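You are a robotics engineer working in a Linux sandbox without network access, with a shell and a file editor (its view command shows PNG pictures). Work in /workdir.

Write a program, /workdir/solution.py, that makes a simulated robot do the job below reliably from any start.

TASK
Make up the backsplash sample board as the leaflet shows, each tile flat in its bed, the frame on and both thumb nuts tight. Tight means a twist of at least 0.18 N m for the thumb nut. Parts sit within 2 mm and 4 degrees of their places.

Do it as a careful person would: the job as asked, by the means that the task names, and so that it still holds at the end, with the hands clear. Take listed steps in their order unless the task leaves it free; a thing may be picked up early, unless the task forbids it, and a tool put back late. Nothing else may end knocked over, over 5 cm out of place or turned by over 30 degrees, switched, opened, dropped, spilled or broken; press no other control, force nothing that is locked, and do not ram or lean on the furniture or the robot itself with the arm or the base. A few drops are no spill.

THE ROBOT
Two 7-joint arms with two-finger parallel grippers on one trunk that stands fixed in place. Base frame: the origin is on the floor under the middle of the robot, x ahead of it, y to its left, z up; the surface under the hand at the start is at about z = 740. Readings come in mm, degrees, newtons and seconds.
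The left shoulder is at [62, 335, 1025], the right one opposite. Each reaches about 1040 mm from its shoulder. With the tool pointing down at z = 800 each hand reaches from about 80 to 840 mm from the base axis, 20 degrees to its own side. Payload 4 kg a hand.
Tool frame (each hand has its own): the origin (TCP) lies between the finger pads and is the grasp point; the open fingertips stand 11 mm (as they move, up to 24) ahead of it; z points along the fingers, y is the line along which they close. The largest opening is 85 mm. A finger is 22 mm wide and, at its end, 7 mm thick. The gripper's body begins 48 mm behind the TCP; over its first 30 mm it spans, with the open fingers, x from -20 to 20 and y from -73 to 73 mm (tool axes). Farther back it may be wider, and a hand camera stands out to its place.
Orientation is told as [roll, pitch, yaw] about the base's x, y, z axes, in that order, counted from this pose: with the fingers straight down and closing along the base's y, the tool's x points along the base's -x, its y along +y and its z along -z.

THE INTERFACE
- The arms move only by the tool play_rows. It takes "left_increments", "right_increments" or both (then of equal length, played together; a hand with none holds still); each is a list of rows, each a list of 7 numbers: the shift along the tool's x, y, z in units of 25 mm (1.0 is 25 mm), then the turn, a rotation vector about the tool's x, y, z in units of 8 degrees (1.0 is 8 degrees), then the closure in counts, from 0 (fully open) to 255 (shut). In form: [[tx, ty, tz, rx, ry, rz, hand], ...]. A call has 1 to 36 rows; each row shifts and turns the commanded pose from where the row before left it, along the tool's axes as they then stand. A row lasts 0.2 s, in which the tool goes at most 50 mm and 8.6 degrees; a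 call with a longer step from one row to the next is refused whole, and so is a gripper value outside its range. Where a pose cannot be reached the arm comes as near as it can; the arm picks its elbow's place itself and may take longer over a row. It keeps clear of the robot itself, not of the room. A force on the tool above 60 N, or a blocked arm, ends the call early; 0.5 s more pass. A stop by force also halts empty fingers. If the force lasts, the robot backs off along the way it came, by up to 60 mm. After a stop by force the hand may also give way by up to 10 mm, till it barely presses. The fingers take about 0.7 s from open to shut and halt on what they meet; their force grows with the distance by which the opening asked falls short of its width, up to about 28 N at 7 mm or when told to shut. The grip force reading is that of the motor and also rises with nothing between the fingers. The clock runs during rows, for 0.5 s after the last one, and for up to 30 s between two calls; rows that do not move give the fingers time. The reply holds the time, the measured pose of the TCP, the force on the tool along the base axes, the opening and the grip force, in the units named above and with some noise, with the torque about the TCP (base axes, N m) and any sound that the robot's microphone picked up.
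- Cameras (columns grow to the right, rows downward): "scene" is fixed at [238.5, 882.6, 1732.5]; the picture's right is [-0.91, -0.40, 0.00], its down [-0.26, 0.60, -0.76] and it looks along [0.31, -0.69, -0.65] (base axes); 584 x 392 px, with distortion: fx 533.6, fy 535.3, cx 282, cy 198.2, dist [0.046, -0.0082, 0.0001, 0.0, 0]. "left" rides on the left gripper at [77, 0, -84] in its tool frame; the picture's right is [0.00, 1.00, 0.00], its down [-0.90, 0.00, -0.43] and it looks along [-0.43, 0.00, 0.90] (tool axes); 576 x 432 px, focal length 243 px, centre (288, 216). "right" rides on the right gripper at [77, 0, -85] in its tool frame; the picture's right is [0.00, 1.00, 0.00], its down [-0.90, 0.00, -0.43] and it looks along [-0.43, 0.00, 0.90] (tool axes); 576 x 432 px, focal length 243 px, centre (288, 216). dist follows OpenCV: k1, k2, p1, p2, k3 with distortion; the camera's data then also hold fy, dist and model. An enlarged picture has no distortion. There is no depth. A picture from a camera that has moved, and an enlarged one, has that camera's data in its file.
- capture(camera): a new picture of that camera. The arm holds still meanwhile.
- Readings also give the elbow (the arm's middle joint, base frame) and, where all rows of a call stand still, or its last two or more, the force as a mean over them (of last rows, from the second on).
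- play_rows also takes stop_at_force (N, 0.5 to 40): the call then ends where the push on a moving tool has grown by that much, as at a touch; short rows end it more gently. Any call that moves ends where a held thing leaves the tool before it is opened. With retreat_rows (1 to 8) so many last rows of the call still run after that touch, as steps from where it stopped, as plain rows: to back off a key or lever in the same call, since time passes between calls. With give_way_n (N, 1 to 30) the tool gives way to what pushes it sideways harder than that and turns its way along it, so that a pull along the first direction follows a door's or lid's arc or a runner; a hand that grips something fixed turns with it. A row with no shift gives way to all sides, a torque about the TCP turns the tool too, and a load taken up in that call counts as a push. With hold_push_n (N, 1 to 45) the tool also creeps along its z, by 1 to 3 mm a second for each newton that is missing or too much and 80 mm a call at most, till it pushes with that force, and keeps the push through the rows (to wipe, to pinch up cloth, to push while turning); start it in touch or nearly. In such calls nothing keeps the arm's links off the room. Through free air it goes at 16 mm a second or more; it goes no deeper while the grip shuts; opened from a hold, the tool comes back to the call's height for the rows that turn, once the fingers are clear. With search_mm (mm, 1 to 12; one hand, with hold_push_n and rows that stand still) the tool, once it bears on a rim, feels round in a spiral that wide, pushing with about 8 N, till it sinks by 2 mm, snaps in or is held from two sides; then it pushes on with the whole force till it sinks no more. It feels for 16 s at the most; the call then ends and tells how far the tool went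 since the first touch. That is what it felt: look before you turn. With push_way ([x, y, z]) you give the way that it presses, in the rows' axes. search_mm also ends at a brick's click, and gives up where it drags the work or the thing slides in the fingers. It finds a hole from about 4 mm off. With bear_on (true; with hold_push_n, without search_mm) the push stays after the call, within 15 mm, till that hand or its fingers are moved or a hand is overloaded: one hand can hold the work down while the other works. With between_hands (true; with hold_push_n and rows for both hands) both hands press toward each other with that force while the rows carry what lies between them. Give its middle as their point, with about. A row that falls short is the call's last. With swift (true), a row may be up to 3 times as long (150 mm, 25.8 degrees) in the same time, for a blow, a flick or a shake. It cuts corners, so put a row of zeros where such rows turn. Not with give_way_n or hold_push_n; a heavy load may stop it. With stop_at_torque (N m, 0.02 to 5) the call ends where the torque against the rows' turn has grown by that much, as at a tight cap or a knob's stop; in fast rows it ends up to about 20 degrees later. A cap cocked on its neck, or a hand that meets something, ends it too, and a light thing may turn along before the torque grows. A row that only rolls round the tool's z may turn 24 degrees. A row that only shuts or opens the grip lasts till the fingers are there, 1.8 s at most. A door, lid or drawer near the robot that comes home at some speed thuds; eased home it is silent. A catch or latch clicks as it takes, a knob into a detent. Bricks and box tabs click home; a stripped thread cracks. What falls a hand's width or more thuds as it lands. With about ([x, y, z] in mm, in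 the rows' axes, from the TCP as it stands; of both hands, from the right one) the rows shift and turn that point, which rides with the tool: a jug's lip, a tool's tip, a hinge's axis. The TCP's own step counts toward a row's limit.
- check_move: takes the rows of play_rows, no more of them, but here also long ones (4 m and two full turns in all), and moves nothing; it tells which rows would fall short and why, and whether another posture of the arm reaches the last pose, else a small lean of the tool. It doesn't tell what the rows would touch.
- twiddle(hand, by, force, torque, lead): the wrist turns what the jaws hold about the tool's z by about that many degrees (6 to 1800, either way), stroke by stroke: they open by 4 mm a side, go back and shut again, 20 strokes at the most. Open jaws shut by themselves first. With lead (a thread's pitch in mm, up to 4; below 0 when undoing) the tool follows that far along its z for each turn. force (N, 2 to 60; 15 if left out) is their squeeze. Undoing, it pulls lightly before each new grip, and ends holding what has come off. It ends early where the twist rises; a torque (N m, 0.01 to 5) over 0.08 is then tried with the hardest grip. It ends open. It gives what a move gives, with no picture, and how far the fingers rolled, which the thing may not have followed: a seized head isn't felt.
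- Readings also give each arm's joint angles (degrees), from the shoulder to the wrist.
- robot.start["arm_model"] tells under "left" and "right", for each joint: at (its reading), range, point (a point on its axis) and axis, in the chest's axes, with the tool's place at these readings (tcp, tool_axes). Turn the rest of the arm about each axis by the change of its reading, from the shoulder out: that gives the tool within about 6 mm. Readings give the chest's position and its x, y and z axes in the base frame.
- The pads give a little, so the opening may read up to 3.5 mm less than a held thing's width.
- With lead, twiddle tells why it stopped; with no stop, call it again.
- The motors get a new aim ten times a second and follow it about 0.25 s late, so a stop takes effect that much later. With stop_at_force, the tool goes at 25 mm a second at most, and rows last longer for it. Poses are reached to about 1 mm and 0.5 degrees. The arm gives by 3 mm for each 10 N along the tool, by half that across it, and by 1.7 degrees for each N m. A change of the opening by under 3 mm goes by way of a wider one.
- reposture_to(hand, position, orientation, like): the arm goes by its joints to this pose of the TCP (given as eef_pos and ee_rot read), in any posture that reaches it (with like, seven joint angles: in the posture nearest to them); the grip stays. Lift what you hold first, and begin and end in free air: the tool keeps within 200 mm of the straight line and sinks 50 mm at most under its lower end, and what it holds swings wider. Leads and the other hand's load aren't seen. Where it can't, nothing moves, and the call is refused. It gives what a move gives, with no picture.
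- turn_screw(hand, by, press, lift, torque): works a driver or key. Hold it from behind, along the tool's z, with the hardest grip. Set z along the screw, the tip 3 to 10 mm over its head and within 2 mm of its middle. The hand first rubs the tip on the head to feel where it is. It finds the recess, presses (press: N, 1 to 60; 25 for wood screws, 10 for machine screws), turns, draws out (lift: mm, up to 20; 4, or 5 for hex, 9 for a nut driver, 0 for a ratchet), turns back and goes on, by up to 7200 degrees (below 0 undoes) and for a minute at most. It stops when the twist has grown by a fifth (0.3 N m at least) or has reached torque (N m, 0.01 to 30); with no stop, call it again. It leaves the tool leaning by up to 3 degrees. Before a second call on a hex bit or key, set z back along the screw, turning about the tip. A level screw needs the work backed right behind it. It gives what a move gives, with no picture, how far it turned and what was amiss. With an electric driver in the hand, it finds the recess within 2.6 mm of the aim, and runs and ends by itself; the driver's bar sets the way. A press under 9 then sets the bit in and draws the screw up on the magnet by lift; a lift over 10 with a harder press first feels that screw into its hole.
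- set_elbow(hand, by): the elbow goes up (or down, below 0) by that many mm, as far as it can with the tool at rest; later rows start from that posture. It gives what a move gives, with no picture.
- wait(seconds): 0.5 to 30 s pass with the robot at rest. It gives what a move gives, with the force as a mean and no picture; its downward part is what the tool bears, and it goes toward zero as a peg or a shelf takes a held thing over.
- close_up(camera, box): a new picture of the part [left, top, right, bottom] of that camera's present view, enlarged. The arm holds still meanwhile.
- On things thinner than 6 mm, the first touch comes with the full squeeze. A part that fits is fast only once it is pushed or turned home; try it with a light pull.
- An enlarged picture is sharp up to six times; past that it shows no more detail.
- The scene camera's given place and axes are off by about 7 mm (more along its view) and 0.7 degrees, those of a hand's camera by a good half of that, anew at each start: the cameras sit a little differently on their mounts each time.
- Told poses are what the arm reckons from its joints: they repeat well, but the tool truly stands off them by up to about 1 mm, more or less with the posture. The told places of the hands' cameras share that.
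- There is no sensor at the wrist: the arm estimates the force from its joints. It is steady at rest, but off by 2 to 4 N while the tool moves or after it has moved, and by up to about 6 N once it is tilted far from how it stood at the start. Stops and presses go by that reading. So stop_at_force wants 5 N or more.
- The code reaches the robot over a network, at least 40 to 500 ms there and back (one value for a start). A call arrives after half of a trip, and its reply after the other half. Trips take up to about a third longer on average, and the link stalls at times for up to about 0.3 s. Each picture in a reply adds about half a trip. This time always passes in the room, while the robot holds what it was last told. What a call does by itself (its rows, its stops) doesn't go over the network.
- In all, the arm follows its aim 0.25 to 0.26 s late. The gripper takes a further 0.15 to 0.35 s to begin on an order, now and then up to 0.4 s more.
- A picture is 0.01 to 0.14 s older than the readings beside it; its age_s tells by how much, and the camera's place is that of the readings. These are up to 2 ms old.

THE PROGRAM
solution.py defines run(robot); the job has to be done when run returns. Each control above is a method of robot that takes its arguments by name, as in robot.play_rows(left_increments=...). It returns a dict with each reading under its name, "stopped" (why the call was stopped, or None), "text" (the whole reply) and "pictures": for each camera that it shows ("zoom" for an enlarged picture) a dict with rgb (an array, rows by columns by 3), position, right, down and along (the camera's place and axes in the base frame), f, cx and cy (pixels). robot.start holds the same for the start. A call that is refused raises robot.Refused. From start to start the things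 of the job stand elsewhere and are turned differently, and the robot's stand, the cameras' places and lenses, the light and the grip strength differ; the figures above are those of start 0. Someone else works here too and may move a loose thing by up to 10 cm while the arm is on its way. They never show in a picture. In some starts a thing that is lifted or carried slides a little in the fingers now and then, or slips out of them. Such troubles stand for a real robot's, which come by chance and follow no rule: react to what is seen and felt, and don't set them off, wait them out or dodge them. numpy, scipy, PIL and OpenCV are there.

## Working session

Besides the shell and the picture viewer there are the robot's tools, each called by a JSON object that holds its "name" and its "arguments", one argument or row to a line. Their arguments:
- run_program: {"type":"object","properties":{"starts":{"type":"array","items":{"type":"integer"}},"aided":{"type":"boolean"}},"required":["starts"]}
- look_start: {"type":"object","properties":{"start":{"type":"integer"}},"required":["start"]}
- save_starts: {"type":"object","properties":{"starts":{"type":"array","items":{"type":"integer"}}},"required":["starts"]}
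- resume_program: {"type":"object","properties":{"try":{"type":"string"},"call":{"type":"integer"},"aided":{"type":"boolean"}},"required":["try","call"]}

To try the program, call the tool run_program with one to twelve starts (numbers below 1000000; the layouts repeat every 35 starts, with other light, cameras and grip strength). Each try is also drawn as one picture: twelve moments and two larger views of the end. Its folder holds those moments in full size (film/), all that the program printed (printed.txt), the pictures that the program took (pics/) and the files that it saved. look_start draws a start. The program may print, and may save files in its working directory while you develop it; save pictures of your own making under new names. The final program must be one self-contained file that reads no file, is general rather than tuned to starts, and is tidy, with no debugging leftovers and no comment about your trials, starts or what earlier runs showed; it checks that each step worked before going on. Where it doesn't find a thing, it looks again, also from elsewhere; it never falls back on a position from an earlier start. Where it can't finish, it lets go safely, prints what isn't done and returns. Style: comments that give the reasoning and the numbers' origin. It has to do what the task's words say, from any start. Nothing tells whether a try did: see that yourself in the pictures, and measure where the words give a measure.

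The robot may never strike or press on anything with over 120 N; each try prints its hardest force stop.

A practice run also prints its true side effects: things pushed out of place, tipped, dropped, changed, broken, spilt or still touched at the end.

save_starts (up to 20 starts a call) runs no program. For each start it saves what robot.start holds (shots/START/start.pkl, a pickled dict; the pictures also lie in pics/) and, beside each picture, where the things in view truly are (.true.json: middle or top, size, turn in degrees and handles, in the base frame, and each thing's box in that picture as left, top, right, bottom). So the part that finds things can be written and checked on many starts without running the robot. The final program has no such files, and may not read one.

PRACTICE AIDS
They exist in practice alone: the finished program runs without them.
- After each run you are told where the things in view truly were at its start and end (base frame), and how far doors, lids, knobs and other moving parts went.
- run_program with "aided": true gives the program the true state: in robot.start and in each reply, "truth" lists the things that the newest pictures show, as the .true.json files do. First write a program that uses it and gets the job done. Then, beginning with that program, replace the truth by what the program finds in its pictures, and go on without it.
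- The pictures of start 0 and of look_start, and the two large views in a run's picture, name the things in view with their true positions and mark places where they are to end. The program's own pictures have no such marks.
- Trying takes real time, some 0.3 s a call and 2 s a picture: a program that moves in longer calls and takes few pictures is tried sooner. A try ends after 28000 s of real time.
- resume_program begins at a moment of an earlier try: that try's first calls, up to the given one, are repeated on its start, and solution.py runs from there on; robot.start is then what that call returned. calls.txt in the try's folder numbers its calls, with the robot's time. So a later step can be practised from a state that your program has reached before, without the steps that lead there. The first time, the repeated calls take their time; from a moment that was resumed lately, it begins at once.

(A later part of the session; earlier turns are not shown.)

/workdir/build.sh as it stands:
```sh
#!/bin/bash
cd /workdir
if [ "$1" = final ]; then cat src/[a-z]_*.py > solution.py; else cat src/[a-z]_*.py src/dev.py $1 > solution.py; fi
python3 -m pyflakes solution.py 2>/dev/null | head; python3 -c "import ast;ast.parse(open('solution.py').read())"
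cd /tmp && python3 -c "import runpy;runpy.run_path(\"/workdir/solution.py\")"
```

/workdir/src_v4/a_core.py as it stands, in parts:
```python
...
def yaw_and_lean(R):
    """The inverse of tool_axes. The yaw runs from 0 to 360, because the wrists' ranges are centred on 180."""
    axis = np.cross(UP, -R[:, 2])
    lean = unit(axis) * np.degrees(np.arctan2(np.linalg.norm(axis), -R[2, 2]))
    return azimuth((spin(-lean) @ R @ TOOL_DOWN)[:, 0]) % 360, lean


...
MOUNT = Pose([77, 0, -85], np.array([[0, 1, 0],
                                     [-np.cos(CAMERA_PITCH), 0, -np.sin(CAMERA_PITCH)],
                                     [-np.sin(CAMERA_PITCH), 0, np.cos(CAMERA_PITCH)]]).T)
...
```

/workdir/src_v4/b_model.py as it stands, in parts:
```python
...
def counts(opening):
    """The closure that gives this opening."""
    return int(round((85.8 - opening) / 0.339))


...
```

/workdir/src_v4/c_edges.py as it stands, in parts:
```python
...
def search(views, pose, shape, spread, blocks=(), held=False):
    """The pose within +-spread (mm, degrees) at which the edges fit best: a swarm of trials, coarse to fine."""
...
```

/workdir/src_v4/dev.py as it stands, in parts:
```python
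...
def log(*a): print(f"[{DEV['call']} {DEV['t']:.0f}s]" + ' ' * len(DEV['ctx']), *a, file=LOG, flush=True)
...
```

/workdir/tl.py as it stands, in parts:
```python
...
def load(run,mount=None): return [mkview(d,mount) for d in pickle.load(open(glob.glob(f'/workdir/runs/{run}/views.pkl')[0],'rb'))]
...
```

```bash
cd /workdir; cut -c1-200 runs/020_start13/log.txt | head -120
```

```text
[0 0s] > let_go
[0 0s]  > survey
[25 62s]   mount left [-0.31 -2.27  0.    0.31 -0.33  0.58] [691.1, -16.3, 740.0] y-86.0 t0.0
[33 81s]   mount right [-1.47  0.27 -4.37  0.19 -0.23  0.54] [693.7, -16.3, 740.0] y-85.8 t0.0
[33 81s] found board@[694, -16, 740]/-86 frame@[672, 258, 741]/2 travertine@[794, -242, 740]/100 travertine@[674, -234, 740]/96 travertine@[710, -424, 740]/36 travertine@[832, -414, 740]/100 long ambe
[33 81s] > transfer left short black@[538, -168, 740]/132 [570.0, 390.0, 740.0] y-55.8 t0.0
[33 81s]   > pick left short black@[538, -168, 740]/132 [0.0, 0.0, 0.0] y0.0 t0.0
[39 101s]    fit short black  [v11] 10 [ 5.13  4.32 -1.56 -0.04  0.04  3.26] s1.00 n38
[44 109s]  picked ground -0.13 o 23.1 held [ 0.    0.   25.43] j [41.8, 69.0, -15.8, 41.7, 15.9, 70.7, -8.0]
[47 120s]  feel True 5.0
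[49 124s] > pull_board [-96.0, -16.0, 0.0]
[54 134s]  fit board  [v12] 10 [ 0.72 -0.42 -0.09  0.26 -0.19  0.17] s0.88 n228
[56 138s]  feel False 0.2
[61 149s]   > survey
[76 176s]  found board@[634, -32, 740]/-95 frame@[672, 258, 741]/2 travertine@[794, -242, 740]/100 travertine@[674, -236, 740]/96 travertine@[708, -424, 740]/40 travertine@[832, -414, 740]/100 long am
[76 176s] > pull_board [-48.0, 8.0, 0.0]
[78 188s]  fit board  [v18] 10 [ 2.13 -0.81 -0.23  0.08  0.28  0.77] s0.84 n187
[80 192s]  feel False 0.4
[85 201s]   > survey
[100 228s]  found board@[600, -18, 740]/-88 frame@[672, 258, 741]/2 travertine@[792, -242, 740]/100 travertine@[674, -234, 740]/96 travertine@[708, -424, 740]/40 travertine@[832, -414, 740]/100 long a
[100 228s]  > pick right travertine@[674, -234, 740]/96 [0.0, 0.0, 0.0] y0.0 t0.0
[102 238s]   fit travertine  [v24] 10 [ 0.35  1.56 -1.13 -0.14  0.14 -0.2 ] s0.77 n66
[108 247s] picked ground 2.2 o 50.0 held [ 0.   0.  21.9] j [12.4, 58.2, 7.8, 65.3, -8.0, 57.0, -88.0]
[108 247s] > lay_tile right [travertine,-52,54]
[110 252s]  ! play_rows [662.1, -105.4, 796.9] 0.0 stopped in row 9 (right hand): the held thing left the tool; the commanded pose is now the measured one 
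[110 252s]  TROUBLE the right arm stopped in row 9 (right hand): the held thing left the tool; the commanded pose is now the measured one
[110 252s] > let_go
[113 256s]  > survey
[119 265s]    lean [v25,v26] travertine@[684, -134, 742]/100 [684.0, -131.4, 756.1] y99.4 t6.6 s0.93 n104
[119 265s]    lean [v25,v26] travertine@[548, -74, 742]/92 [550.8, -74.2, 746.7] y90.8 t3.9 s0.92 n118
[119 265s]    lean [v25,v26] travertine@[684, -132, 752]/100 [684.0, -131.3, 756.1] y99.4 t6.6 s0.92 n103
[119 265s]    lean [v25,v26] travertine@[552, -74, 752]/92 [549.2, -72.7, 755.4] y90.5 t4.6 s0.89 n110
[119 265s]    lean [v25,v26] travertine@[684, -132, 762]/100 [684.0, -131.3, 756.2] y99.4 t6.6 s0.92 n103
[119 265s]    lean [v25,v26] travertine@[558, -76, 762]/92 [555.3, -76.7, 758.3] y90.7 t3.6 s0.85 n104
[119 265s]    lean [v25,v26] travertine@[684, -130, 772]/100 [685.2, -132.0, 761.2] y99.4 t20.0 s0.79 n89
[119 265s]    lean [v25,v26] travertine@[564, -76, 772]/92 [560.3, -76.3, 774.5] y92.1 t5.1 s0.69 n77
[119 265s]   seek travertine@[662, -105, 775]/104 -> [684.0, -131.4, 756.1] y99.4 t6.6 [([682.0, -131.0, 762.0], -80.0, 7)]
[132 297s] found board@[598, -20, 740]/-91 travertine@[684, -131, 756]/99 frame@[672, 258, 741]/2 travertine@[792, -242, 740]/100 travertine@[708, -424, 740]/36 travertine@[832, -414, 740]/100 long am
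[132 297s]  > pick right travertine@[684, -131, 756]/99 [0.0, 0.0, 0.0] y0.0 t0.0
[136 314s]   fit travertine  [v33] 10 [ 2.69  3.18  0.02  0.06 -0.06  1.05] s0.38 n25
[136 314s]   lean [v33] travertine@[684, -131, 756]/99 [683.7, -130.9, 756.6] y99.3 t6.6 s0.89 n58
[140 321s]   TROUBLE the fingers did not come down beside the travertine
[140 321s] > let_go
[142 324s]  > survey
[148 330s]    lean [v34,v35] travertine@[682, -132, 742]/100 [684.2, -131.5, 755.9] y99.4 t8.0 s0.99 n111
[148 330s]    lean [v34,v35] travertine@[654, -104, 742]/0 [653.5, -102.4, 741.1] y1.2 t1.0 s0.42 n47
[148 330s]    lean [v34,v35] travertine@[684, -132, 752]/100 [684.2, -131.5, 755.9] y99.4 t8.1 s0.99 n111
[148 330s]    lean [v34,v35] travertine@[656, -104, 752]/0 [653.9, -102.7, 758.7] y0.8 t9.5 s0.46 n53
[148 330s]    lean [v34,v35] travertine@[686, -132, 762]/100 [684.2, -131.5, 755.9] y99.4 t8.1 s0.99 n111
[148 330s]    lean [v34,v35] travertine@[658, -106, 762]/176 [656.8, -102.3, 758.4] y-179.9 t11.5 s0.48 n56
[148 330s]    lean [v34,v35] travertine@[686, -132, 772]/100 [684.2, -131.5, 756.0] y99.4 t8.2 s0.99 n111
[148 330s]    lean [v34,v35] travertine@[566, -82, 772]/92 [563.8, -81.8, 779.7] y90.4 t3.4 s0.98 n86
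[148 330s]   seek travertine@[684, -131, 757]/99 -> [684.2, -131.5, 755.9] y99.4 t8.1 [([682.0, -131.0, 762.0], -80.0, 7)]
[161 362s] found board@[598, -18, 740]/-91 travertine@[684, -131, 756]/99 frame@[672, 258, 741]/2 travertine@[794, -242, 740]/100 travertine@[708, -424, 740]/40 travertine@[832, -414, 740]/96 long amb
[161 362s] > slide right travertine@[684, -131, 756]/99 [10.0, -10.0, 0.0]
[165 378s]  fit travertine  [v42] 10 [ 2.72  6.17  2.81  0.11 -0.07  3.29] s0.52 n34
[165 378s]  lean [v42] travertine@[684, -131, 756]/99 [684.1, -131.0, 755.5] y99.4 t6.8 s1.00 n97
[169 386s]  feel True 14.1
[173 392s]  fit travertine  [v43] 10 [ 2.69  4.69  1.5  -0.84 -0.01  1.43] s0.43 n53
[173 392s]  lean [v43] travertine@[694, -141, 756]/99 [692.6, -141.3, 754.8] y99.5 t6.9 s1.00 n99
[173 392s]  > pick right travertine@[693, -141, 755]/99 [0.0, 0.0, 0.0] y0.0 t0.0
[175 396s]   fit travertine  [v44] 10 [ 1.89  3.19  0.09  0.13 -0.11  0.68] s0.43 n28
[175 396s]   lean [v44] travertine@[693, -141, 755]/99 [692.1, -141.5, 755.1] y99.4 t6.6 s0.88 n62
[182 406s] picked ground 15.14 o 50.0 held [ 0.19  0.03 27.52] j [16.3, 61.0, 7.9, 55.4, -15.1, 63.4, -86.3]
[182 406s] > lay_tile right [travertine,-52,54]
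[185 411s]  load v45 travertine [ 0.56 -0.13 -0.24 -0.39 -0.1  -0.2 ] s0.98 n57
[189 414s]  fit board  [v46,v47] 8 [ 2.46  3.81 -0.99  0.49 -0.01  1.86] s0.74 n163
[196 422s]  settled [ 0.17 -0.13 -0.41 -0.11  0.   -0.24]
[198 425s]  > check_tile [travertine,-52,54]
[202 427s]   fit board  [v48,v49] 6 [ 0.2   0.01 -0.91  0.35 -0.01 -0.05] s0.81 n216
[202 427s]   fit travertine  [v49] 0.8 [-0.05  0.55 -0.06  0.2   0.17 -0.37] s0.57 n61
[202 427s]   fit travertine  [v49] 6 [-0.54  0.67 -3.7   0.28  1.83 -0.03] s0.84 n53
[202 427s]   fit travertine  [v49] 6 [ 0.16  0.58 -0.17  0.78  0.29 -0.46] s0.61 n65
[202 427s]   > skim right travertine [654.7, 32.2, 753.1] y-89.1 t0.0 90.97
[204 432s]    feel False -0.3
[209 442s]   fit board  [v50,v51] 6 [ 0.15  0.12 -0.63  0.34  0.16 -0.08] s0.76 n197
[209 442s]   fit travertine  [v51] 0.8 [-0.18  0.57  0.03  0.16  0.17 -0.32] s0.61 n61
[209 442s]   fit travertine  [v51] 6 [-0.22  0.62 -2.08  0.54  0.3  -0.33] s0.61 n60
[209 442s]   fit travertine  [v51] 6 [-0.16  0.72 -1.19 -0.11  1.71 -0.09] s0.88 n56
[212 449s]   press 2.1
[215 455s]   press 2.5
[218 460s]   press 2.2
[218 460s]   > rub right [655.5, 32.6, 752.0] y-89.1 t1.7 [654.8, 31.9, 753.5] y-89.2 t0.0 2.55
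[224 469s]   fit board  [v52,v53] 6 [-0.24  0.15 -0.51  0.27 -0.01  0.06] s0.74 n181
[224 469s]   fit travertine  [v53] 0.8 [-0.16  0.04 -0.5  -0.06  0.77 -0.04] s1.00 n72
[224 469s]   fit travertine  [v53] 6 [-0.22  0.   -2.73 -0.26  1.13 -0.03] s1.00 n68
[224 469s]   fit travertine  [v53] 6 [ 0.12 -0.62  0.75 -0.18 -0.57 -0.01] s1.00 n68
[227 477s]   press 2.2
[230 483s]   press 2.4
[230 483s]   > skim right travertine [654.9, 32.2, 753.4] y-89.1 t0.0 90.97
[232 487s]    feel False -0.6
[240 499s]   fit board  [v54,v55] 6 [-0.06  0.11 -0.94  0.48  0.05  0.01] s0.82 n224
[240 499s]   fit travertine  [v55] 0.8 [-0.2   0.47 -0.16  0.18  0.11 -0.89] s0.52 n56
[240 499s]   fit travertine  [v55] 6 [-0.39  0.59 -3.79  0.02  2.22 -0.64] s0.77 n53
[240 499s]   fit travertine  [v55] 6 [-0.09 -0.04 -0.48  0.17  0.45 -0.58] s0.77 n54
[243 505s]   press 2.1
[243 505s]   > rub right [655.4, 32.7, 751.5] y-89.7 t2.2 [654.8, 32.2, 753.3] y-89.1 t0.0 3.05
[249 514s]   fit board  [v56,v57] 6 [ 0.04  0.17 -0.4   0.37  0.09 -0.03] s0.77 n203
[249 514s]   fit travertine  [v57] 0.8 [-0.28  0.05 -0.51 -0.    0.9  -0.02] s1.00 n70
[249 514s]   fit travertine  [v57] 6 [-0.35  0.03 -2.79 -0.02  1.28 -0.02] s0.98 n67
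[249 514s]   fit travertine  [v57] 6 [-0.12 -0.59  0.37  0.18  0.47  0.28] s0.88 n62
[252 521s]   press 2.1
[255 527s]   press 2.3
[255 527s]   > skim right travertine [654.9, 32.2, 753.7] y-89.1 t0.0 90.97
[257 531s]    feel False -1.0
[264 542s]   fit board  [v58,v59] 6 [-0.33 -0.06 -0.21  0.46  0.06  0.02] s0.81 n214
[264 542s]   fit travertine  [v59] 0.8 [-0.02  0.1   0.11  0.1   0.14 -0.3 ] s0.61 n73
[264 542s]   fit travertine  [v59] 6 [-0.53  0.36 -3.71  0.11  1.89 -0.15] s0.88 n61
[264 542s]   fit travertine  [v59] 6 [-0.41 -0.34  0.74 -0.06 -0.29  0.47] s0.88 n61
[267 549s]   press 2.3
[270 555s]   press 2.4
[273 560s]   press 2.3
[273 560s]   > rub right [655.1, 33.0, 752.3] y-89.2 t1.9 [654.7, 32.5, 754.0] y-89.1 t0.0 3.55
[279 570s]   fit board  [v60,v61] 6 [ 0.13 -0.03 -0.65  0.44  0.06 -0.  ] s0.82 n218
[279 570s]   fit travertine  [v61] 0.8 [-0.13  0.06 -0.51 -0.03  0.83 -0.04] s0.98 n70
[279 570s]   fit travertine  [v61] 6 [-0.2   0.03 -2.77 -0.19  1.21 -0.04] s1.00 n67
[279 570s]   fit travertine  [v61] 6 [ 0.47 -0.46  0.51 -0.3  -0.68  0.1 ] s1.00 n67
[282 577s]   press 2.0
[285 583s]   press 2.1
[285 583s]   > skim right travertine [654.6, 32.3, 753.5] y-89.1 t0.0 90.97
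```

```bash
cd /workdir; cat > t27.py <<'E'
from tl import *
import re
def raw(run):
    V=[];f=open(f'runs/{run}/views.pk','rb')
    while True:
        try: d=pickle.load(f)
        except EOFError: return V
        d.pop('rgb');V.append(d)
if __name__=='__main__':
  for run in sys.argv[1:]:
    V=raw(run); h=None; G={'left':[],'right':[]}; PR={'left':[],'right':[]}; LZ={'left':[],'right':[]}
    for l in open(f'runs/{run}/log.txt'):
        m=re.search(r'> (pick|lay_tile|skim) (left|right)',l)
        if m: h=m[2]
        m=re.search(r'picked ground (\S+)',l)
        if m and float(m[1])<5: G[h].append(float(m[1]))
        m=re.search(r'press (\S+)',l)
        if m: PR[h].append((float(m[1]),G[h][-1] if G[h] else 0))
        m=re.search(r'load v\d+ .*?\[(.*?)\]',l)
        if m: LZ[h].append(float(m[1].split()[2]))
    for h in G:
        a=np.array([d['told'] for d in V if d['hand']==h]); p=np.array(PR[h]).reshape(-1,2)
        print(run[4:],h[0],'told',a.mean(0).round(1),a.std(0).round(2),'ground',np.percentile(G[h],[0,50,100]).round(1) if G[h] else '','press-ground',np.percentile(p[:,0]-p[:,1],[0,25,50,75,100]).round(1) if len(p) else '','loadz',np.percentile(LZ[h],[0,50,100]).round(1) if LZ[h] else '')
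E
python3 t27.py $(ls runs | grep ^020)
```

```text
start1 l told [ 77.5   0.  -85.4] [0.49 0.78 0.28] ground [-0.3 -0.2  0.1] press-ground  loadz [-0.8 -0.8 -0.8]
start1 r told [ 76.9  -0.4 -85. ] [1.29 0.91 0.25] ground [-0.9 -0.6 -0.3] press-ground [-0.8 -0.6 -0.4 -0.3 -0. ] loadz [-0.5 -0.2  0.7]
start10 l told [ 77.2  -0.4 -85.5] [0.56 0.75 0.48] ground [0.9 1.2 1.4] press-ground [-0.7 -0.6 -0.5 -0.4 -0.4] loadz [-2.8 -2.7 -2.2]
start10 r told [ 76.5  -0.8 -84.9] [0.53 1.36 0.38] ground [-1.2 -0.8 -0.6] press-ground [-0.9 -0.6 -0.5 -0.3  0.1] loadz [-0.7  0.2  0.4]
start11 l told [ 77.   -0.6 -85.3] [0.59 0.51 0.33] ground [-0.6 -0.4 -0. ] press-ground [-1.  -0.7 -0.4 -0.2 -0. ] loadz [-0.9 -0.3  0.3]
start11 r told [ 76.2  -0.6 -85.1] [0.65 1.2  0.37] ground [-0.4 -0.1  0. ] press-ground [-0.6 -0.4 -0.3 -0.2  1.7] loadz [-1.2 -0.7 -0.3]
start12 l told [ 76.5  -0.3 -85.4] [0.65 0.82 0.38] ground [-0.3 -0.1  0.1] press-ground [-0.6 -0.5 -0.5 -0.3 -0.2] loadz [-0.9 -0.6 -0. ]
start12 r told [ 77.1   0.2 -84.9] [0.93 0.83 0.3 ] ground [-0.4 -0.1  0.1] press-ground [-0.6 -0.5 -0.4 -0.3 -0.2] loadz [-1.9 -1.5 -0.8]
start13 l told [ 76.2  -0.8 -85.5] [0.96 0.43 0.28] ground [-0.1 -0.1 -0.1] press-ground  loadz 
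start13 r told [ 77.6   1.1 -85.1] [0.81 0.37 0.29] ground [2.2 2.2 2.2] press-ground [-0.3 -0.1  0.   0.1  0.3] loadz [-0.2 -0.2 -0.2]
start14 l told [ 77.4  -0.1 -85. ] [0.39 0.64 0.32] ground [0.  0.3 0.5] press-ground [-0.7 -0.5 -0.5 -0.4 -0.2] loadz [-2.3 -1.2 -0.9]
start14 r told [ 76.3  -0.3 -84.8] [0.4  0.63 0.35] ground [-0.8 -0.7 -0.6] press-ground [-0.5 -0.5 -0.4 -0.3 -0.1] loadz [-1.4 -0.6  3.2]
start19 l told [ 77.6  -0.2 -85.3] [0.53 0.77 0.34] ground [-0.4 -0.2 -0.1] press-ground [-0.5 -0.4 -0.4 -0.4 -0.3] loadz [-2.  -1.7 -1. ]
start19 r told [ 78.2  -0.3 -83.8] [0.66 0.87 0.48] ground [0.  0.1 0.3] press-ground [-0.5 -0.4 -0.4 -0.3 -0.2] loadz [-2.6 -1.8 -1.2]
start3 l told [ 76.8   0.6 -85.4] [0.7  0.54 0.3 ] ground [-0.4 -0.2 -0.1] press-ground [-0.6 -0.5 -0.4 -0.3 -0.2] loadz [-1.8 -1.2 -0.8]
start3 r told [ 77.2   0.1 -84.8] [0.69 1.2  0.4 ] ground [0.6 1.  1.3] press-ground [-0.6 -0.3 -0.1  0.1  0.4] loadz [-2.1 -1.8 -1.6]
start4 l told [ 76.3   0.5 -85.5] [0.47 0.55 0.38] ground [-0.2  0.1  0.2] press-ground [-0.4 -0.4 -0.4 -0.4 -0.4] loadz [-2.  -0.8 -0.6]
start4 r told [ 77.3   0.  -84.8] [0.93 1.37 0.37] ground [-0.6 -0.4 -0.3] press-ground [-0.8 -0.6 -0.5 -0.4 -0.1] loadz [-4.6 -0.9 -0.3]
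start7 l told [ 76.5  -0.4 -85.4] [0.8  0.56 0.3 ] ground [-0.1  0.1  3.7] press-ground [-4.1 -3.2 -0.5 -0.4 -0.4] loadz [-2.6 -0.6  0.9]
start7 r told [ 76.9   0.3 -84.9] [1.21 0.42 0.21] ground [-1.2 -0.7 -0.4] press-ground [-0.9 -0.7 -0.6 -0.3  0.2] loadz [-1.3  0.2  0.7]
start8 l told [ 77.3   0.4 -85.4] [0.83 0.5  0.28] ground [0.4 0.7 0.9] press-ground [-0.7 -0.6 -0.4 -0.3  0.2] loadz [-2.2 -1.6 -1. ]
start8 r told [ 77.1  -0.9 -84.7] [1.01 0.62 0.36] ground [-0.1  0.1  0.2] press-ground  loadz 
start9 l told [ 76.9  -0.7 -85.2] [0.65 0.48 0.38] ground [-0.4 -0.3 -0.1] press-ground [-0.6 -0.5 -0.5 -0.4 -0.3] loadz [-1.1 -0.9 -0.5]
start9 r told [ 76.5  -0.4 -84.8] [0.61 1.07 0.33] ground [-0.5 -0.3 -0.1] press-ground [-0.7 -0.5 -0.4 -0.4 -0.1] loadz [-2.1 -1.6 -0.9]
```

```bash
cd /workdir; cat > /tmp/r.py <<'E'
import sys; sys.path.insert(0,'/workdir')
from t27 import *
for run in sys.argv[1:]:
    V=raw(run)
    for h in('left','right'):
        D=[d for d in V if d['hand']==h]
        R=np.array([d['tool'][1] for d in D]); e=np.array([d['tool'][1]@(d['told']-MOUNT.p) for d in D])
        A=np.concatenate([R,np.tile(np.eye(3),(len(R),1,1))],2).reshape(-1,6)
        q=np.linalg.solve(A.T@A+np.eye(6)*.05,A.T@e.ravel()); r=(e.ravel()-A@q).reshape(-1,3)
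        print(run[4:],h[0],len(D),'tool',q[:3].round(1),'base',q[3:].round(1),'res',r.std(0).round(2),'base only',e.mean(0).round(1),e.std(0).round(2))
        if run.endswith('start4') and h=='right':
            for d,x in list(zip(D,e))[:60]: print('   ',d['tag'][-22:],d['tool'][0].round(),round(yaw_and_lean(d['tool'][1])[0]),x.round(1))
E
python3 /tmp/r.py 020_start4 020_start1 020_start10 020_start19
```

```text
start4 l 43 tool [-0.2 -0.   0.2] base [-1.   0.   0.6] res [0.26 0.2  0.32] base only [-1.1  0.2  0.4] [0.29 0.23 0.33]
start4 r 74 tool [-0.2  0.1  0.4] base [ 1.5 -0.7  0.3] res [0.23 0.25 0.33] base only [ 1.5 -0.7 -0.1] [0.25 0.29 0.33]
    survey/survey [ 675. -263. 1090.] 90 [ 1.4 -0.4 -0.2]
    survey/survey [ 674. -574. 1089.] 90 [ 1.7 -0.6 -0.4]
    urvey/survey/calibrate [604.  18. 911.] 90 [ 1.5 -0.3 -0.4]
    urvey/survey/calibrate [604.  18. 910.] 180 [ 1.3 -0.8 -0.1]
    urvey/survey/calibrate [554. -14. 951.] 270 [ 1.5 -0.6 -0.2]
    ll_board/survey/survey [ 675. -333. 1090.] 90 [ 1.6 -0.9 -0. ]
    ll_board/survey/survey [ 674. -644. 1090.] 90 [ 1.5 -0.9  0.4]
    ll_board/survey/survey [ 675. -213. 1090.] 90 [ 1.6 -0.2 -0.2]
    ll_board/survey/survey [ 676. -523. 1090.] 90 [ 1.5 -0.7 -0.3]
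    transfer/pick/pick [ 554. -194.  805.] 160 [ 1.1 -0.8 -0.2]
    transfer/pick/pick [ 684. -192.  804.] 96 [ 1.3 -0.6 -0.2]
    pick/pick [ 658. -354.  804.] 264 [ 1.7 -1.3 -0.1]
    lay_tile [664.  11. 796.] 260 [ 1.5 -0.8  0.1]
    lay_tile [663.  11. 797.] 280 [ 1.9 -1.   0.4]
    lay_tile [663.  11. 797.] 280 [ 1.9 -0.9  0.4]
    check_tile/check_tile [664.  11. 833.] 280 [ 1.6 -0.4 -0.2]
    check_tile/check_tile [664.  11. 833.] 280 [ 1.6 -0.6 -0.2]
    transfer/pick/pick [ 593. -403.  805.] 108 [ 1.4 -0.3 -0.3]
    survey/survey/seek [ 532. -317.  930.] 250 [ 1.3 -1.1 -0.2]
    survey/survey/seek [ 499. -270.  930.] 180 [ 1.4 -0.4 -0. ]
    survey/survey/seek [ 499. -270.  930.] 180 [ 1.5 -0.3 -0. ]
    survey/survey [ 676. -264. 1089.] 90 [ 1.2 -0.3  0.3]
    survey/survey [ 677. -574. 1089.] 90 [1.4 0.1 0. ]
    transfer/pick/pick [ 598. -325.  818.] 100 [ 0.8 -0.6 -0.5]
    slide [ 781. -121.  835.] 196 [ 1.5 -0.8  0.2]
    slide [ 721. -151.  835.] 196 [ 1.6 -0.6 -0.5]
    pick/pick [ 724. -151.  805.] 97 [ 1.4 -0.6 -0.5]
    lay_tile [611.  69. 800.] 119 [ 1.5 -0.5 -0.5]
    lay_tile [612.  69. 795.] 100 [ 1.4 -0.6  0.1]
    lay_tile [612.  69. 795.] 100 [ 1.5 -0.7 -0. ]
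    check_tile/check_tile [611.  69. 833.] 100 [ 1.6 -0.5  0.1]
    check_tile/check_tile [611.  69. 833.] 100 [ 1.6 -0.6  0.1]
    pick/pick [ 545. -290.  805.] 92 [ 2.4 -0.2 -0.5]
    lay_tile [624.  -1. 801.] 119 [ 1.3 -0.7 -0.5]
    lay_tile [624.  -1. 796.] 100 [ 1.5 -0.7 -0.3]
    lay_tile [624.  -1. 796.] 100 [ 1.5 -0.7 -0.3]
    check_tile/check_tile [623.   0. 833.] 100 [ 1.5 -0.4 -0. ]
    check_tile/check_tile [623.   0. 833.] 100 [ 1.5 -0.4  0.1]
    slide [ 772. -215.  835.] 190 [ 1.3 -0.3  0.3]
    slide [ 742. -234.  835.] 190 [ 1.4 -0.9 -0.4]
    pick/pick [ 744. -232.  805.] 190 [ 1.4 -1.1  0.5]
    lay_tile [576. 131. 799.] 259 [ 1.9 -0.7 -0.2]
    lay_tile [574. 132. 797.] 280 [ 1.3 -0.8 -0. ]
    lay_tile [574. 132. 797.] 280 [ 1.4 -0.8 -0. ]
    check_tile/check_tile [574. 130. 833.] 280 [ 1.9 -0.5  0.2]
    check_tile/check_tile [574. 130. 833.] 280 [ 1.9 -0.5  0.3]
    pick/pick [ 601. -192.  805.] 100 [ 1.5 -0.4 -0.4]
    lay_tile [586.  62. 799.] 120 [ 1.5 -0.9  0.5]
    lay_tile [587.  62. 796.] 100 [ 0.9 -0.4 -0.7]
    lay_tile [587.  62. 796.] 100 [ 1.3 -0.1 -0.3]
    check_tile/check_tile [586.  62. 832.] 100 [ 1.3 -0.8 -0.2]
    check_tile/check_tile [586.  62. 832.] 100 [ 1.3 -0.7 -0.1]
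    slide [788. -26. 834.] 203 [ 1.7 -0.8 -0.4]
    slide [ 699. -146.  834.] 203 [ 1.7 -0.8  0.2]
    pick/pick [ 714. -140.  804.] 90 [ 1.9 -0.3  0.7]
    lay_tile [599. -18. 822.] 119 [ 1.1 -0.6 -0.6]
    lay_tile [599. -18. 797.] 100 [ 1.8 -1.3 -0.9]
    lay_tile [599. -18. 797.] 100 [ 1.7 -0.8 -1.1]
    check_tile/check_tile [599. -18. 834.] 100 [ 1.4 -0.6 -0.1]
    check_tile/check_tile [599. -18. 834.] 100 [ 1.4 -0.6 -0. ]
start1 l 19 tool [-0.1 -0.   0.6] base [ 0.5 -0.8  1.1] res [0.23 0.3  0.21] base only [ 0.6 -0.8  0.5] [0.27 0.31 0.21]
start1 r 84 tool [-0.1  0.   0.1] base [-0.8  1.4  0.1] res [0.26 0.25 0.24] base only [-0.8  1.4 -0. ] [0.28 0.25 0.24]
start10 l 41 tool [-0.1 -0.  -0.2] base [1.  0.3 0.4] res [0.22 0.21 0.41] base only [0.9 0.4 0.5] [0.23 0.22 0.41]
start10 r 83 tool [-0.2  0.   0.9] base [-1.7 -0.2  0.8] res [0.18 0.25 0.35] base only [-1.7 -0.3 -0.1] [0.19 0.28 0.35]
start19 l 56 tool [-0.2 -0.   0.7] base [ 1.1 -0.   1.1] res [0.17 0.27 0.26] base only [ 1.  -0.   0.4] [0.25 0.28 0.26]
start19 r 57 tool [ 2.3 -0.2  1.4] base [-1.5  0.3  0.1] res [0.25 0.23 0.45] base only [ 0.3  0.3 -1.2] [0.91 1.34 0.5 ]
```

```bash
cd /workdir; grep -n "> pull_board\|> put_frame\|> put_nut\|> check_nut\|TROUBLE\|found board\|> slide\|> transfer" runs/020_start14/log.txt | cut -c1-170 | tail -62
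```

```text
5:[35 82s] found board@[645, 35, 740]/-174 frame@[700, 292, 741]/170 travertine@[592, -312, 740]/4 travertine@[796, -158, 740]/100 travertine@[854, -350, 740]/96 traverti
6:[35 82s] > pull_board [-24.0, 24.0, 0.0]
10:[61 136s]  found board@[624, 52, 740]/-174 frame@[700, 292, 741]/170 travertine@[592, -312, 740]/4 travertine@[854, -350, 740]/96 travertine@[796, -158, 740]/100 trave
11:[61 136s] > transfer right travertine@[664, -154, 740]/80 [550.0, -100.0, 740.0] y-173.9 t0.0
48:[153 280s] > transfer right slate@[682, -396, 740]/72 [590.0, -90.0, 740.0] y-145.1 t0.0
93:[255 440s]   TROUBLE the fingers did not come down beside the long amber
96:[272 469s] found board@[624, 52, 740]/-175 frame@[700, 290, 741]/170 travertine@[796, -156, 740]/100 travertine@[854, -350, 740]/96 long amber@[632, -408, 740]/156 med
112:[311 531s] > transfer right marble@[746, -316, 740]/60 [610.0, -90.0, 740.0] y-115.1 t0.0
168:[446 736s] > slide right travertine@[796, -156, 740]/100 [-70.0, 0.0, 0.0]
172:[458 759s] > transfer right travertine@[728, -156, 740]/100 [580.0, -120.0, 740.0] y-85.0 t0.0
192:[511 844s] > slide right travertine@[854, -350, 740]/96 [-110.0, 0.0, 0.0]
214:[567 937s] > put_frame left [frame,0,0]
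223:[585 967s] > pull_board [0.0, 120.0, 0.0]
227:[607 1011s]  found board@[618, 168, 740]/-178 nut@[700, 458, 736]/0 nut@[626, 456, 736]/0
233:[620 1035s] > put_nut left [nut,-122.00,0]
242:[640 1210s]  > check_nut [nut,-122.00,0]
251:[652 1226s] > put_nut left [nut,122.00,0]
254:[657 1234s]  TROUBLE the board is not where it was
258:[684 1283s] found board@[612, 126, 740]/-167 nut@[699, 459, 744]/0
265:[694 1305s] > put_nut left [nut,122.00,0]
268:[700 1314s]  TROUBLE the board is not where it was
272:[724 1362s] found board@[612, 82, 740]/-155 nut@[698, 459, 742]/0
278:[734 1384s] > put_nut left [nut,122.00,0]
281:[739 1393s]  TROUBLE the board is not where it was
285:[763 1442s] found board@[626, 56, 740]/-143 nut@[696, 461, 744]/0
292:[773 1463s] > put_nut left [nut,122.00,0]
295:[780 1474s]  TROUBLE the board is not where it was
299:[804 1523s] found board@[628, 58, 740]/-143 nut@[695, 460, 742]/0
305:[814 1545s] > put_nut left [nut,122.00,0]
308:[819 1554s]  TROUBLE the board is not where it was
312:[842 1603s] found board@[646, 14, 740]/-131 nut@[694, 460, 744]/0
319:[852 1625s] > put_nut left [nut,122.00,0]
322:[857 1638s]  TROUBLE the board is not where it was
326:[880 1687s] found board@[672, -18, 740]/-119 nut@[695, 459, 741]/0
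327:[880 1687s] > transfer left nut@[695, 459, 741]/0 [490.0, 210.0, 740.0] y1.3 t0.0
339:[911 1746s] > put_nut right [nut,122.00,0]
342:[917 1754s]  TROUBLE the board is not where it was
346:[944 1808s] found board@[696, -36, 740]/-107 nut@[490, 212, 742]/0
352:[952 1827s] > put_nut right [nut,122.00,0]
362:[987 1882s]  TROUBLE the board is not where it was
368:[1014 1937s] found board@[698, -30, 740]/-107 nut@[457, 133, 761]/-0
374:[1016 1944s]   TROUBLE the nut is not where it was seen
```

View /workdir/runs/020_start14/film.png

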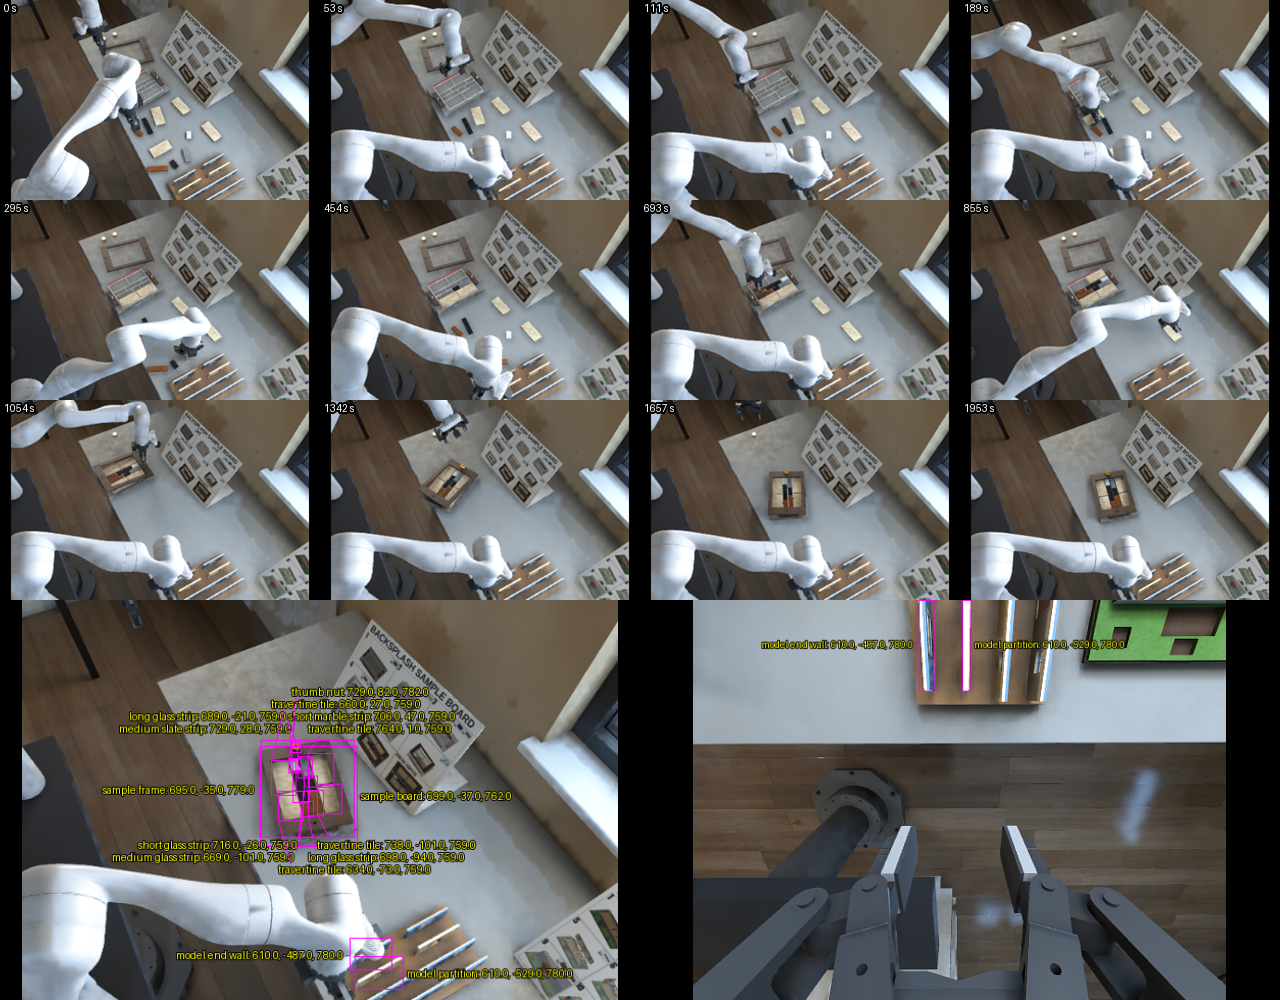

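```bash
cd /workdir; sed -n 209,268p runs/020_start14/log.txt | cut -c1-190; python3 - <<'E'
from t27 import *
V=raw('020_start14')
for i,d in enumerate(V):
    if 560<d['call']<700 and d['truth']:
        print(i,d['call'],d['tag'][-20:],[(t['name'][-5:],t['centre'],t['foot_top_z'],t['tilt'],t['yaw']) for t in d['truth'] if t['name'] in('sample frame','sample board')])
E
```

```text
[553 915s]   press -1.1
[554 917s] TRUTH ('travertine', 52, -54) [754.0, 764.0] 0 [ 0.6 -1.1]
[554 917s]  > pick left frame@[700, 290, 741]/170 [0.0, 85.0, 0.0] y0.0 t0.0 170.00
[559 926s]   fit frame  [v97] 10 [ 2.44 -1.47 -0.84 -0.06  0.42  0.24] s0.96 n127
[567 937s] picked ground 0.11 o 20.0 held [  0.   -85.    25.29] j [7.7, 60.5, -7.6, 60.1, 7.9, 59.9, -5.9]
[567 937s] > put_frame left [frame,0,0]
[570 944s]  load v98 frame [ 0.13  0.71 -2.33 -0.73  0.42  0.02] s1.00 n49
[572 946s]  fit board  [v99] 8 [-0.2   1.78  0.    0.15 -0.16  0.49] s0.61 n81
[578 952s]  settled [ 0.34 -0.09 -0.01  0.03 -0.28 -0.09]
[580 961s]  feel False 0.2
[582 964s]  > check_frame [frame,0,0]
[585 967s]   fit frame  [v100] 4 [-1.07 -0.66 -3.02 -0.    0.03 -0.19] s0.92 n162
[585 967s]   fit frame  [v100] 4 [-1.08 -0.66 -1.02 -0.01  0.02 -0.19] s0.92 n162
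[585 967s] TRUTH ('frame', 0, 0) [764.0, 773.0] 0 [0.7 0.9]
[585 967s] > pull_board [0.0, 120.0, 0.0]
[587 969s]  fit board  [v101] 10 [-2.17 -0.4  -1.05 -0.39  0.05 -0.37] s0.95 n112
[589 974s]  feel False -0.6
[594 986s]   > survey
[607 1011s]  found board@[618, 168, 740]/-178 nut@[700, 458, 736]/0 nut@[626, 456, 736]/0
[607 1011s]  > pick left nut@[626, 456, 736]/0 [0.0, 0.0, 0.0] y0.0 t0.0
[611 1024s]   fit nut  [v107] 10 [-2.75 -1.12 -1.45  0.07 -0.04 -0.  ] s0.89 n32
[611 1024s]   fit upturned  [v107] 10 [-2.95 -1.14  1.8   0.14 -0.3   0.  ] s0.60 n31
[611 1024s]   lean [v107] nut@[626, 456, 736]/0 [621.3, 454.6, 739.6] y-0.0 t12.2 s0.56 n29
[620 1035s] picked ground 0.21 o 26.0 held [ 0.    0.   28.19] j [-15.1, 53.0, -4.6, 77.0, 4.7, 50.0, 9.4]
[620 1035s] > put_nut left [nut,-122.00,0]
[623 1042s]  load v108 nut [-0.12 -0.86 -0.94 -0.43 -0.25 -0.  ] s0.96 n27
[626 1044s]  fit board  [v109] 8 [-2.12  1.91  2.91  0.14 -0.18 -0.76] s0.68 n48
[628 1045s]  fit board  [v110] 8 [ 0.96  0.99  0.66  0.04 -0.22 -0.03] s0.62 n46
[634 1051s]  settled [ 0.22  0.04 -0.39 -0.03  0.05  0.2 ]
[637 1058s]  feel True 6.3
[637 1058s]  > screw left
[638 1121s]   ! twiddle [741.6, 170.2, 804.9] 40.0  fingers rolled: 880.0 | strokes: 6
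[639 1208s]   ! twiddle [741.4, 170.6, 803.3] 39.1 the twist at the wrist rose to the torque asked for fingers rolled: 780.0 | strokes: 8 | stopped: the twist at the wrist rose to the torque
[640 1210s]  > check_nut [nut,-122.00,0]
[644 1213s]   fit board  [v111] 8 [-0.76 -0.89  0.82 -0.   -0.16 -0.03] s0.62 n34
[644 1213s]   fit nut  [v112] 1 [ 0.91 -0.65 -3.64  0.32  0.32 -0.  ] s0.86 n31
[644 1213s] TRUTH ('nut', -122.0, 0) [775.0, 789.0] 0 [-0.3  1.2]
[644 1213s]  > pick left nut@[700, 458, 736]/0 [0.0, 0.0, 0.0] y0.0 t0.0
[647 1218s]   fit nut  [v113] 10 [-1.95  0.49 -1.16  0.04 -0.06 -0.  ] s0.92 n33
[647 1218s]   fit upturned  [v113] 10 [-1.16  0.47  3.99  0.13 -0.06  0.  ] s0.52 n27
[647 1218s]   lean [v113] nut@[700, 458, 736]/0 [699.4, 458.5, 744.4] y-0.0 t2.0 s0.60 n31
[652 1226s] picked ground 0.11 o 24.8 held [ 0.    0.   28.19] j [-11.3, 62.0, 0.8, 55.4, -1.0, 62.6, 12.0]
[652 1226s] > put_nut left [nut,122.00,0]
[655 1232s]  load v114 nut [-0.   -0.74 -1.18  0.66 -2.56  0.  ] s1.00 n28
[657 1234s]  fit board  [v115] 8 [ 2.95 -5.9  -0.58  0.06 -0.01 -2.76] s0.22 n21
[657 1234s]  TROUBLE the board is not where it was
[657 1234s] > let_go
[662 1245s]  > survey
[670 1256s]   seek nut@[698, 459, 739]/20 -> [698.5, 459.5, 743.8] y0.0 t0.0 [([698.0, 460.0, 747.0], 165.0, 0)]
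[684 1283s] found board@[612, 126, 740]/-167 nut@[699, 459, 744]/0
[684 1283s]  > pick left nut@[699, 459, 744]/0 [0.0, 0.0, 0.0] y0.0 t0.0
[690 1297s]   fit nut  [v124] 10 [-0.67 -0.27 -0.99  0.02  0.23  0.  ] s0.81 n29
[690 1297s]   lean [v124] nut@[699, 459, 744]/0 [697.4, 459.2, 738.7] y0.0 t1.4 s0.92 n33
[690 1297s]   fit upturned  [v124] 10 [ 0.04 -0.31  3.78  0.03 -0.17 -0.  ] s0.52 n27
[690 1297s]   lean [v124] nut@[699, 459, 744]/0 [698.9, 459.2, 744.2] y-0.0 t0.8 s0.58 n30
[694 1305s] picked ground 0.31 o 26.0 held [ 0.    0.   28.69] j [-13.5, 62.0, -4.7, 55.6, 4.6, 62.4, 9.5]
[694 1305s] > put_nut left [nut,122.00,0]
[697 1312s]  load v125 nut [ 0.29 -0.71 -0.86  0.71 -0.18 -0.  ] s1.00 n30
[700 1314s]  fit board  [v126] 8 [ 9.55 -7.98  0.37  0.05  0.03 -4.49] s0.23 n20
[700 1314s]  TROUBLE the board is not where it was
98 570 put_frame [('board', [623.0, 53.0, 762.0], [740.0, 784.0], 0, -175.0), ('frame', [594.0, 51.0, 800.0], [795.0, 805.0], 0, 5.0)]
99 572 put_frame [('board', [623.0, 53.0, 762.0], [740.0, 784.0], 0, -175.0), ('frame', [624.0, 56.0, 797.0], [791.0, 804.0], 1, 5.0)]
100 585 ck_frame/check_frame [('board', [623.0, 53.0, 762.0], [740.0, 784.0], 0, -175.0), ('frame', [623.0, 53.0, 769.0], [764.0, 773.0], 0, 5.0)]
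101 587 pull_board [('board', [623.0, 53.0, 762.0], [740.0, 784.0], 0, -175.0), ('frame', [623.0, 53.0, 769.0], [764.0, 773.0], 0, 5.0)]
102 597 _board/survey/survey [('board', [620.0, 162.0, 762.0], [740.0, 784.0], 0, -176.0), ('frame', [620.0, 167.0, 779.0], [764.0, 795.0], 5, 1.0)]
103 599 _board/survey/survey [('board', [620.0, 162.0, 762.0], [740.0, 784.0], 0, -176.0), ('frame', [620.0, 167.0, 779.0], [764.0, 795.0], 5, 1.0)]
104 601 _board/survey/survey [('board', [620.0, 162.0, 762.0], [740.0, 784.0], 0, -176.0), ('frame', [620.0, 167.0, 779.0], [764.0, 795.0], 5, 1.0)]
105 605 _board/survey/survey [('board', [620.0, 162.0, 762.0], [740.0, 784.0], 0, -176.0), ('frame', [620.0, 167.0, 779.0], [764.0, 795.0], 5, 1.0)]
106 607 _board/survey/survey [('board', [620.0, 162.0, 762.0], [740.0, 784.0], 0, -176.0), ('frame', [620.0, 167.0, 779.0], [764.0, 795.0], 5, 1.0)]
107 611 pick/pick [('board', [620.0, 162.0, 762.0], [740.0, 784.0], 0, -176.0), ('frame', [620.0, 167.0, 779.0], [764.0, 795.0], 5, 1.0)]
108 623 put_nut [('board', [620.0, 162.0, 762.0], [740.0, 784.0], 0, -176.0), ('frame', [620.0, 167.0, 779.0], [764.0, 795.0], 5, 1.0)]
109 626 put_nut [('board', [620.0, 162.0, 762.0], [740.0, 784.0], 0, -176.0), ('frame', [620.0, 167.0, 779.0], [764.0, 795.0], 5, 1.0)]
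110 628 put_nut [('board', [620.0, 162.0, 762.0], [740.0, 784.0], 0, -176.0), ('frame', [620.0, 167.0, 779.0], [764.0, 795.0], 5, 1.0)]
111 643 check_nut/check_nut [('board', [620.0, 162.0, 762.0], [740.0, 784.0], 0, -176.0), ('frame', [620.0, 167.0, 779.0], [764.0, 795.0], 5, 1.0)]
112 644 check_nut/check_nut [('board', [620.0, 162.0, 762.0], [740.0, 784.0], 0, -176.0), ('frame', [620.0, 167.0, 779.0], [764.0, 795.0], 5, 1.0)]
113 647 pick/pick [('board', [620.0, 162.0, 762.0], [740.0, 784.0], 0, -176.0), ('frame', [620.0, 167.0, 779.0], [764.0, 795.0], 5, 1.0)]
114 655 put_nut [('board', [616.0, 121.0, 762.0], [740.0, 784.0], 0, -163.0), ('frame', [615.0, 126.0, 779.0], [764.0, 795.0], 5, 14.0)]
115 657 put_nut [('board', [616.0, 121.0, 762.0], [740.0, 784.0], 0, -163.0), ('frame', [615.0, 126.0, 779.0], [764.0, 795.0], 5, 14.0)]
116 666 survey/survey/seek [('board', [616.0, 121.0, 762.0], [740.0, 784.0], 0, -163.0), ('frame', [615.0, 126.0, 779.0], [764.0, 795.0], 5, 14.0)]
117 669 survey/survey/seek [('board', [616.0, 121.0, 762.0], [740.0, 784.0], 0, -163.0), ('frame', [615.0, 126.0, 779.0], [764.0, 795.0], 5, 14.0)]
118 670 survey/survey/seek [('board', [616.0, 121.0, 762.0], [740.0, 784.0], 0, -163.0), ('frame', [615.0, 126.0, 779.0], [764.0, 795.0], 5, 14.0)]
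119 673 survey/survey [('board', [616.0, 121.0, 762.0], [740.0, 784.0], 0, -163.0), ('frame', [615.0, 126.0, 779.0], [764.0, 795.0], 5, 14.0)]
120 675 survey/survey [('board', [616.0, 121.0, 762.0], [740.0, 784.0], 0, -163.0), ('frame', [615.0, 126.0, 779.0], [764.0, 795.0], 5, 14.0)]
121 677 survey/survey [('board', [616.0, 121.0, 762.0], [740.0, 784.0], 0, -163.0), ('frame', [615.0, 126.0, 779.0], [764.0, 795.0], 5, 14.0)]
122 682 survey/survey [('board', [616.0, 121.0, 762.0], [740.0, 784.0], 0, -163.0), ('frame', [615.0, 126.0, 779.0], [764.0, 795.0], 5, 14.0)]
123 684 survey/survey [('board', [616.0, 121.0, 762.0], [740.0, 784.0], 0, -163.0), ('frame', [615.0, 126.0, 779.0], [764.0, 795.0], 5, 14.0)]
124 690 pick/pick [('board', [616.0, 121.0, 762.0], [740.0, 784.0], 0, -163.0), ('frame', [615.0, 126.0, 779.0], [764.0, 795.0], 5, 14.0)]
125 697 put_nut [('board', [617.0, 78.0, 762.0], [740.0, 784.0], 0, -151.0), ('frame', [615.0, 83.0, 779.0], [764.0, 795.0], 5, 26.0)]
```

```bash
cd /workdir; sed -n 586,596p runs/020_start14/calls.txt; cat > /tmp/x.py <<'E'
def run(robot):
    def say(tag, r):
        t = robot.capture(camera='left')['truth']
        print(tag, r['left_eef_pos'], r['left_ee_rot'], r['left_contact_force'], r['left_torque'], r['left_opening'], [(x['name'][-5:], x['centre'], x['foot_top_z'], x['tilt'], x['yaw']) for x in t if x['name'] in ('sample frame', 'sample board')])
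    say('dragged', robot.start)
    c = counts(robot.start['left_opening'] + 10)
    say('opened', robot.play_rows(left_increments=[[0, 0, 0, 0, 0, 0, c]]))
    for i in range(3): say('up', robot.play_rows(left_increments=[[0, 0, -0.3, 0, 0, 0, c]] * 2))
E
./build.sh /tmp/x.py
```

```text
586 969.3 s play_rows
587 969.5 s capture
588 971.7 s play_rows
589 973.5 s play_rows
590 974.9 s play_rows
591 981.0 s play_rows
592 982.9 s play_rows
593 984.8 s play_rows
594 985.7 s play_rows
595 986.6 s play_rows
596 990.8 s play_rows
```

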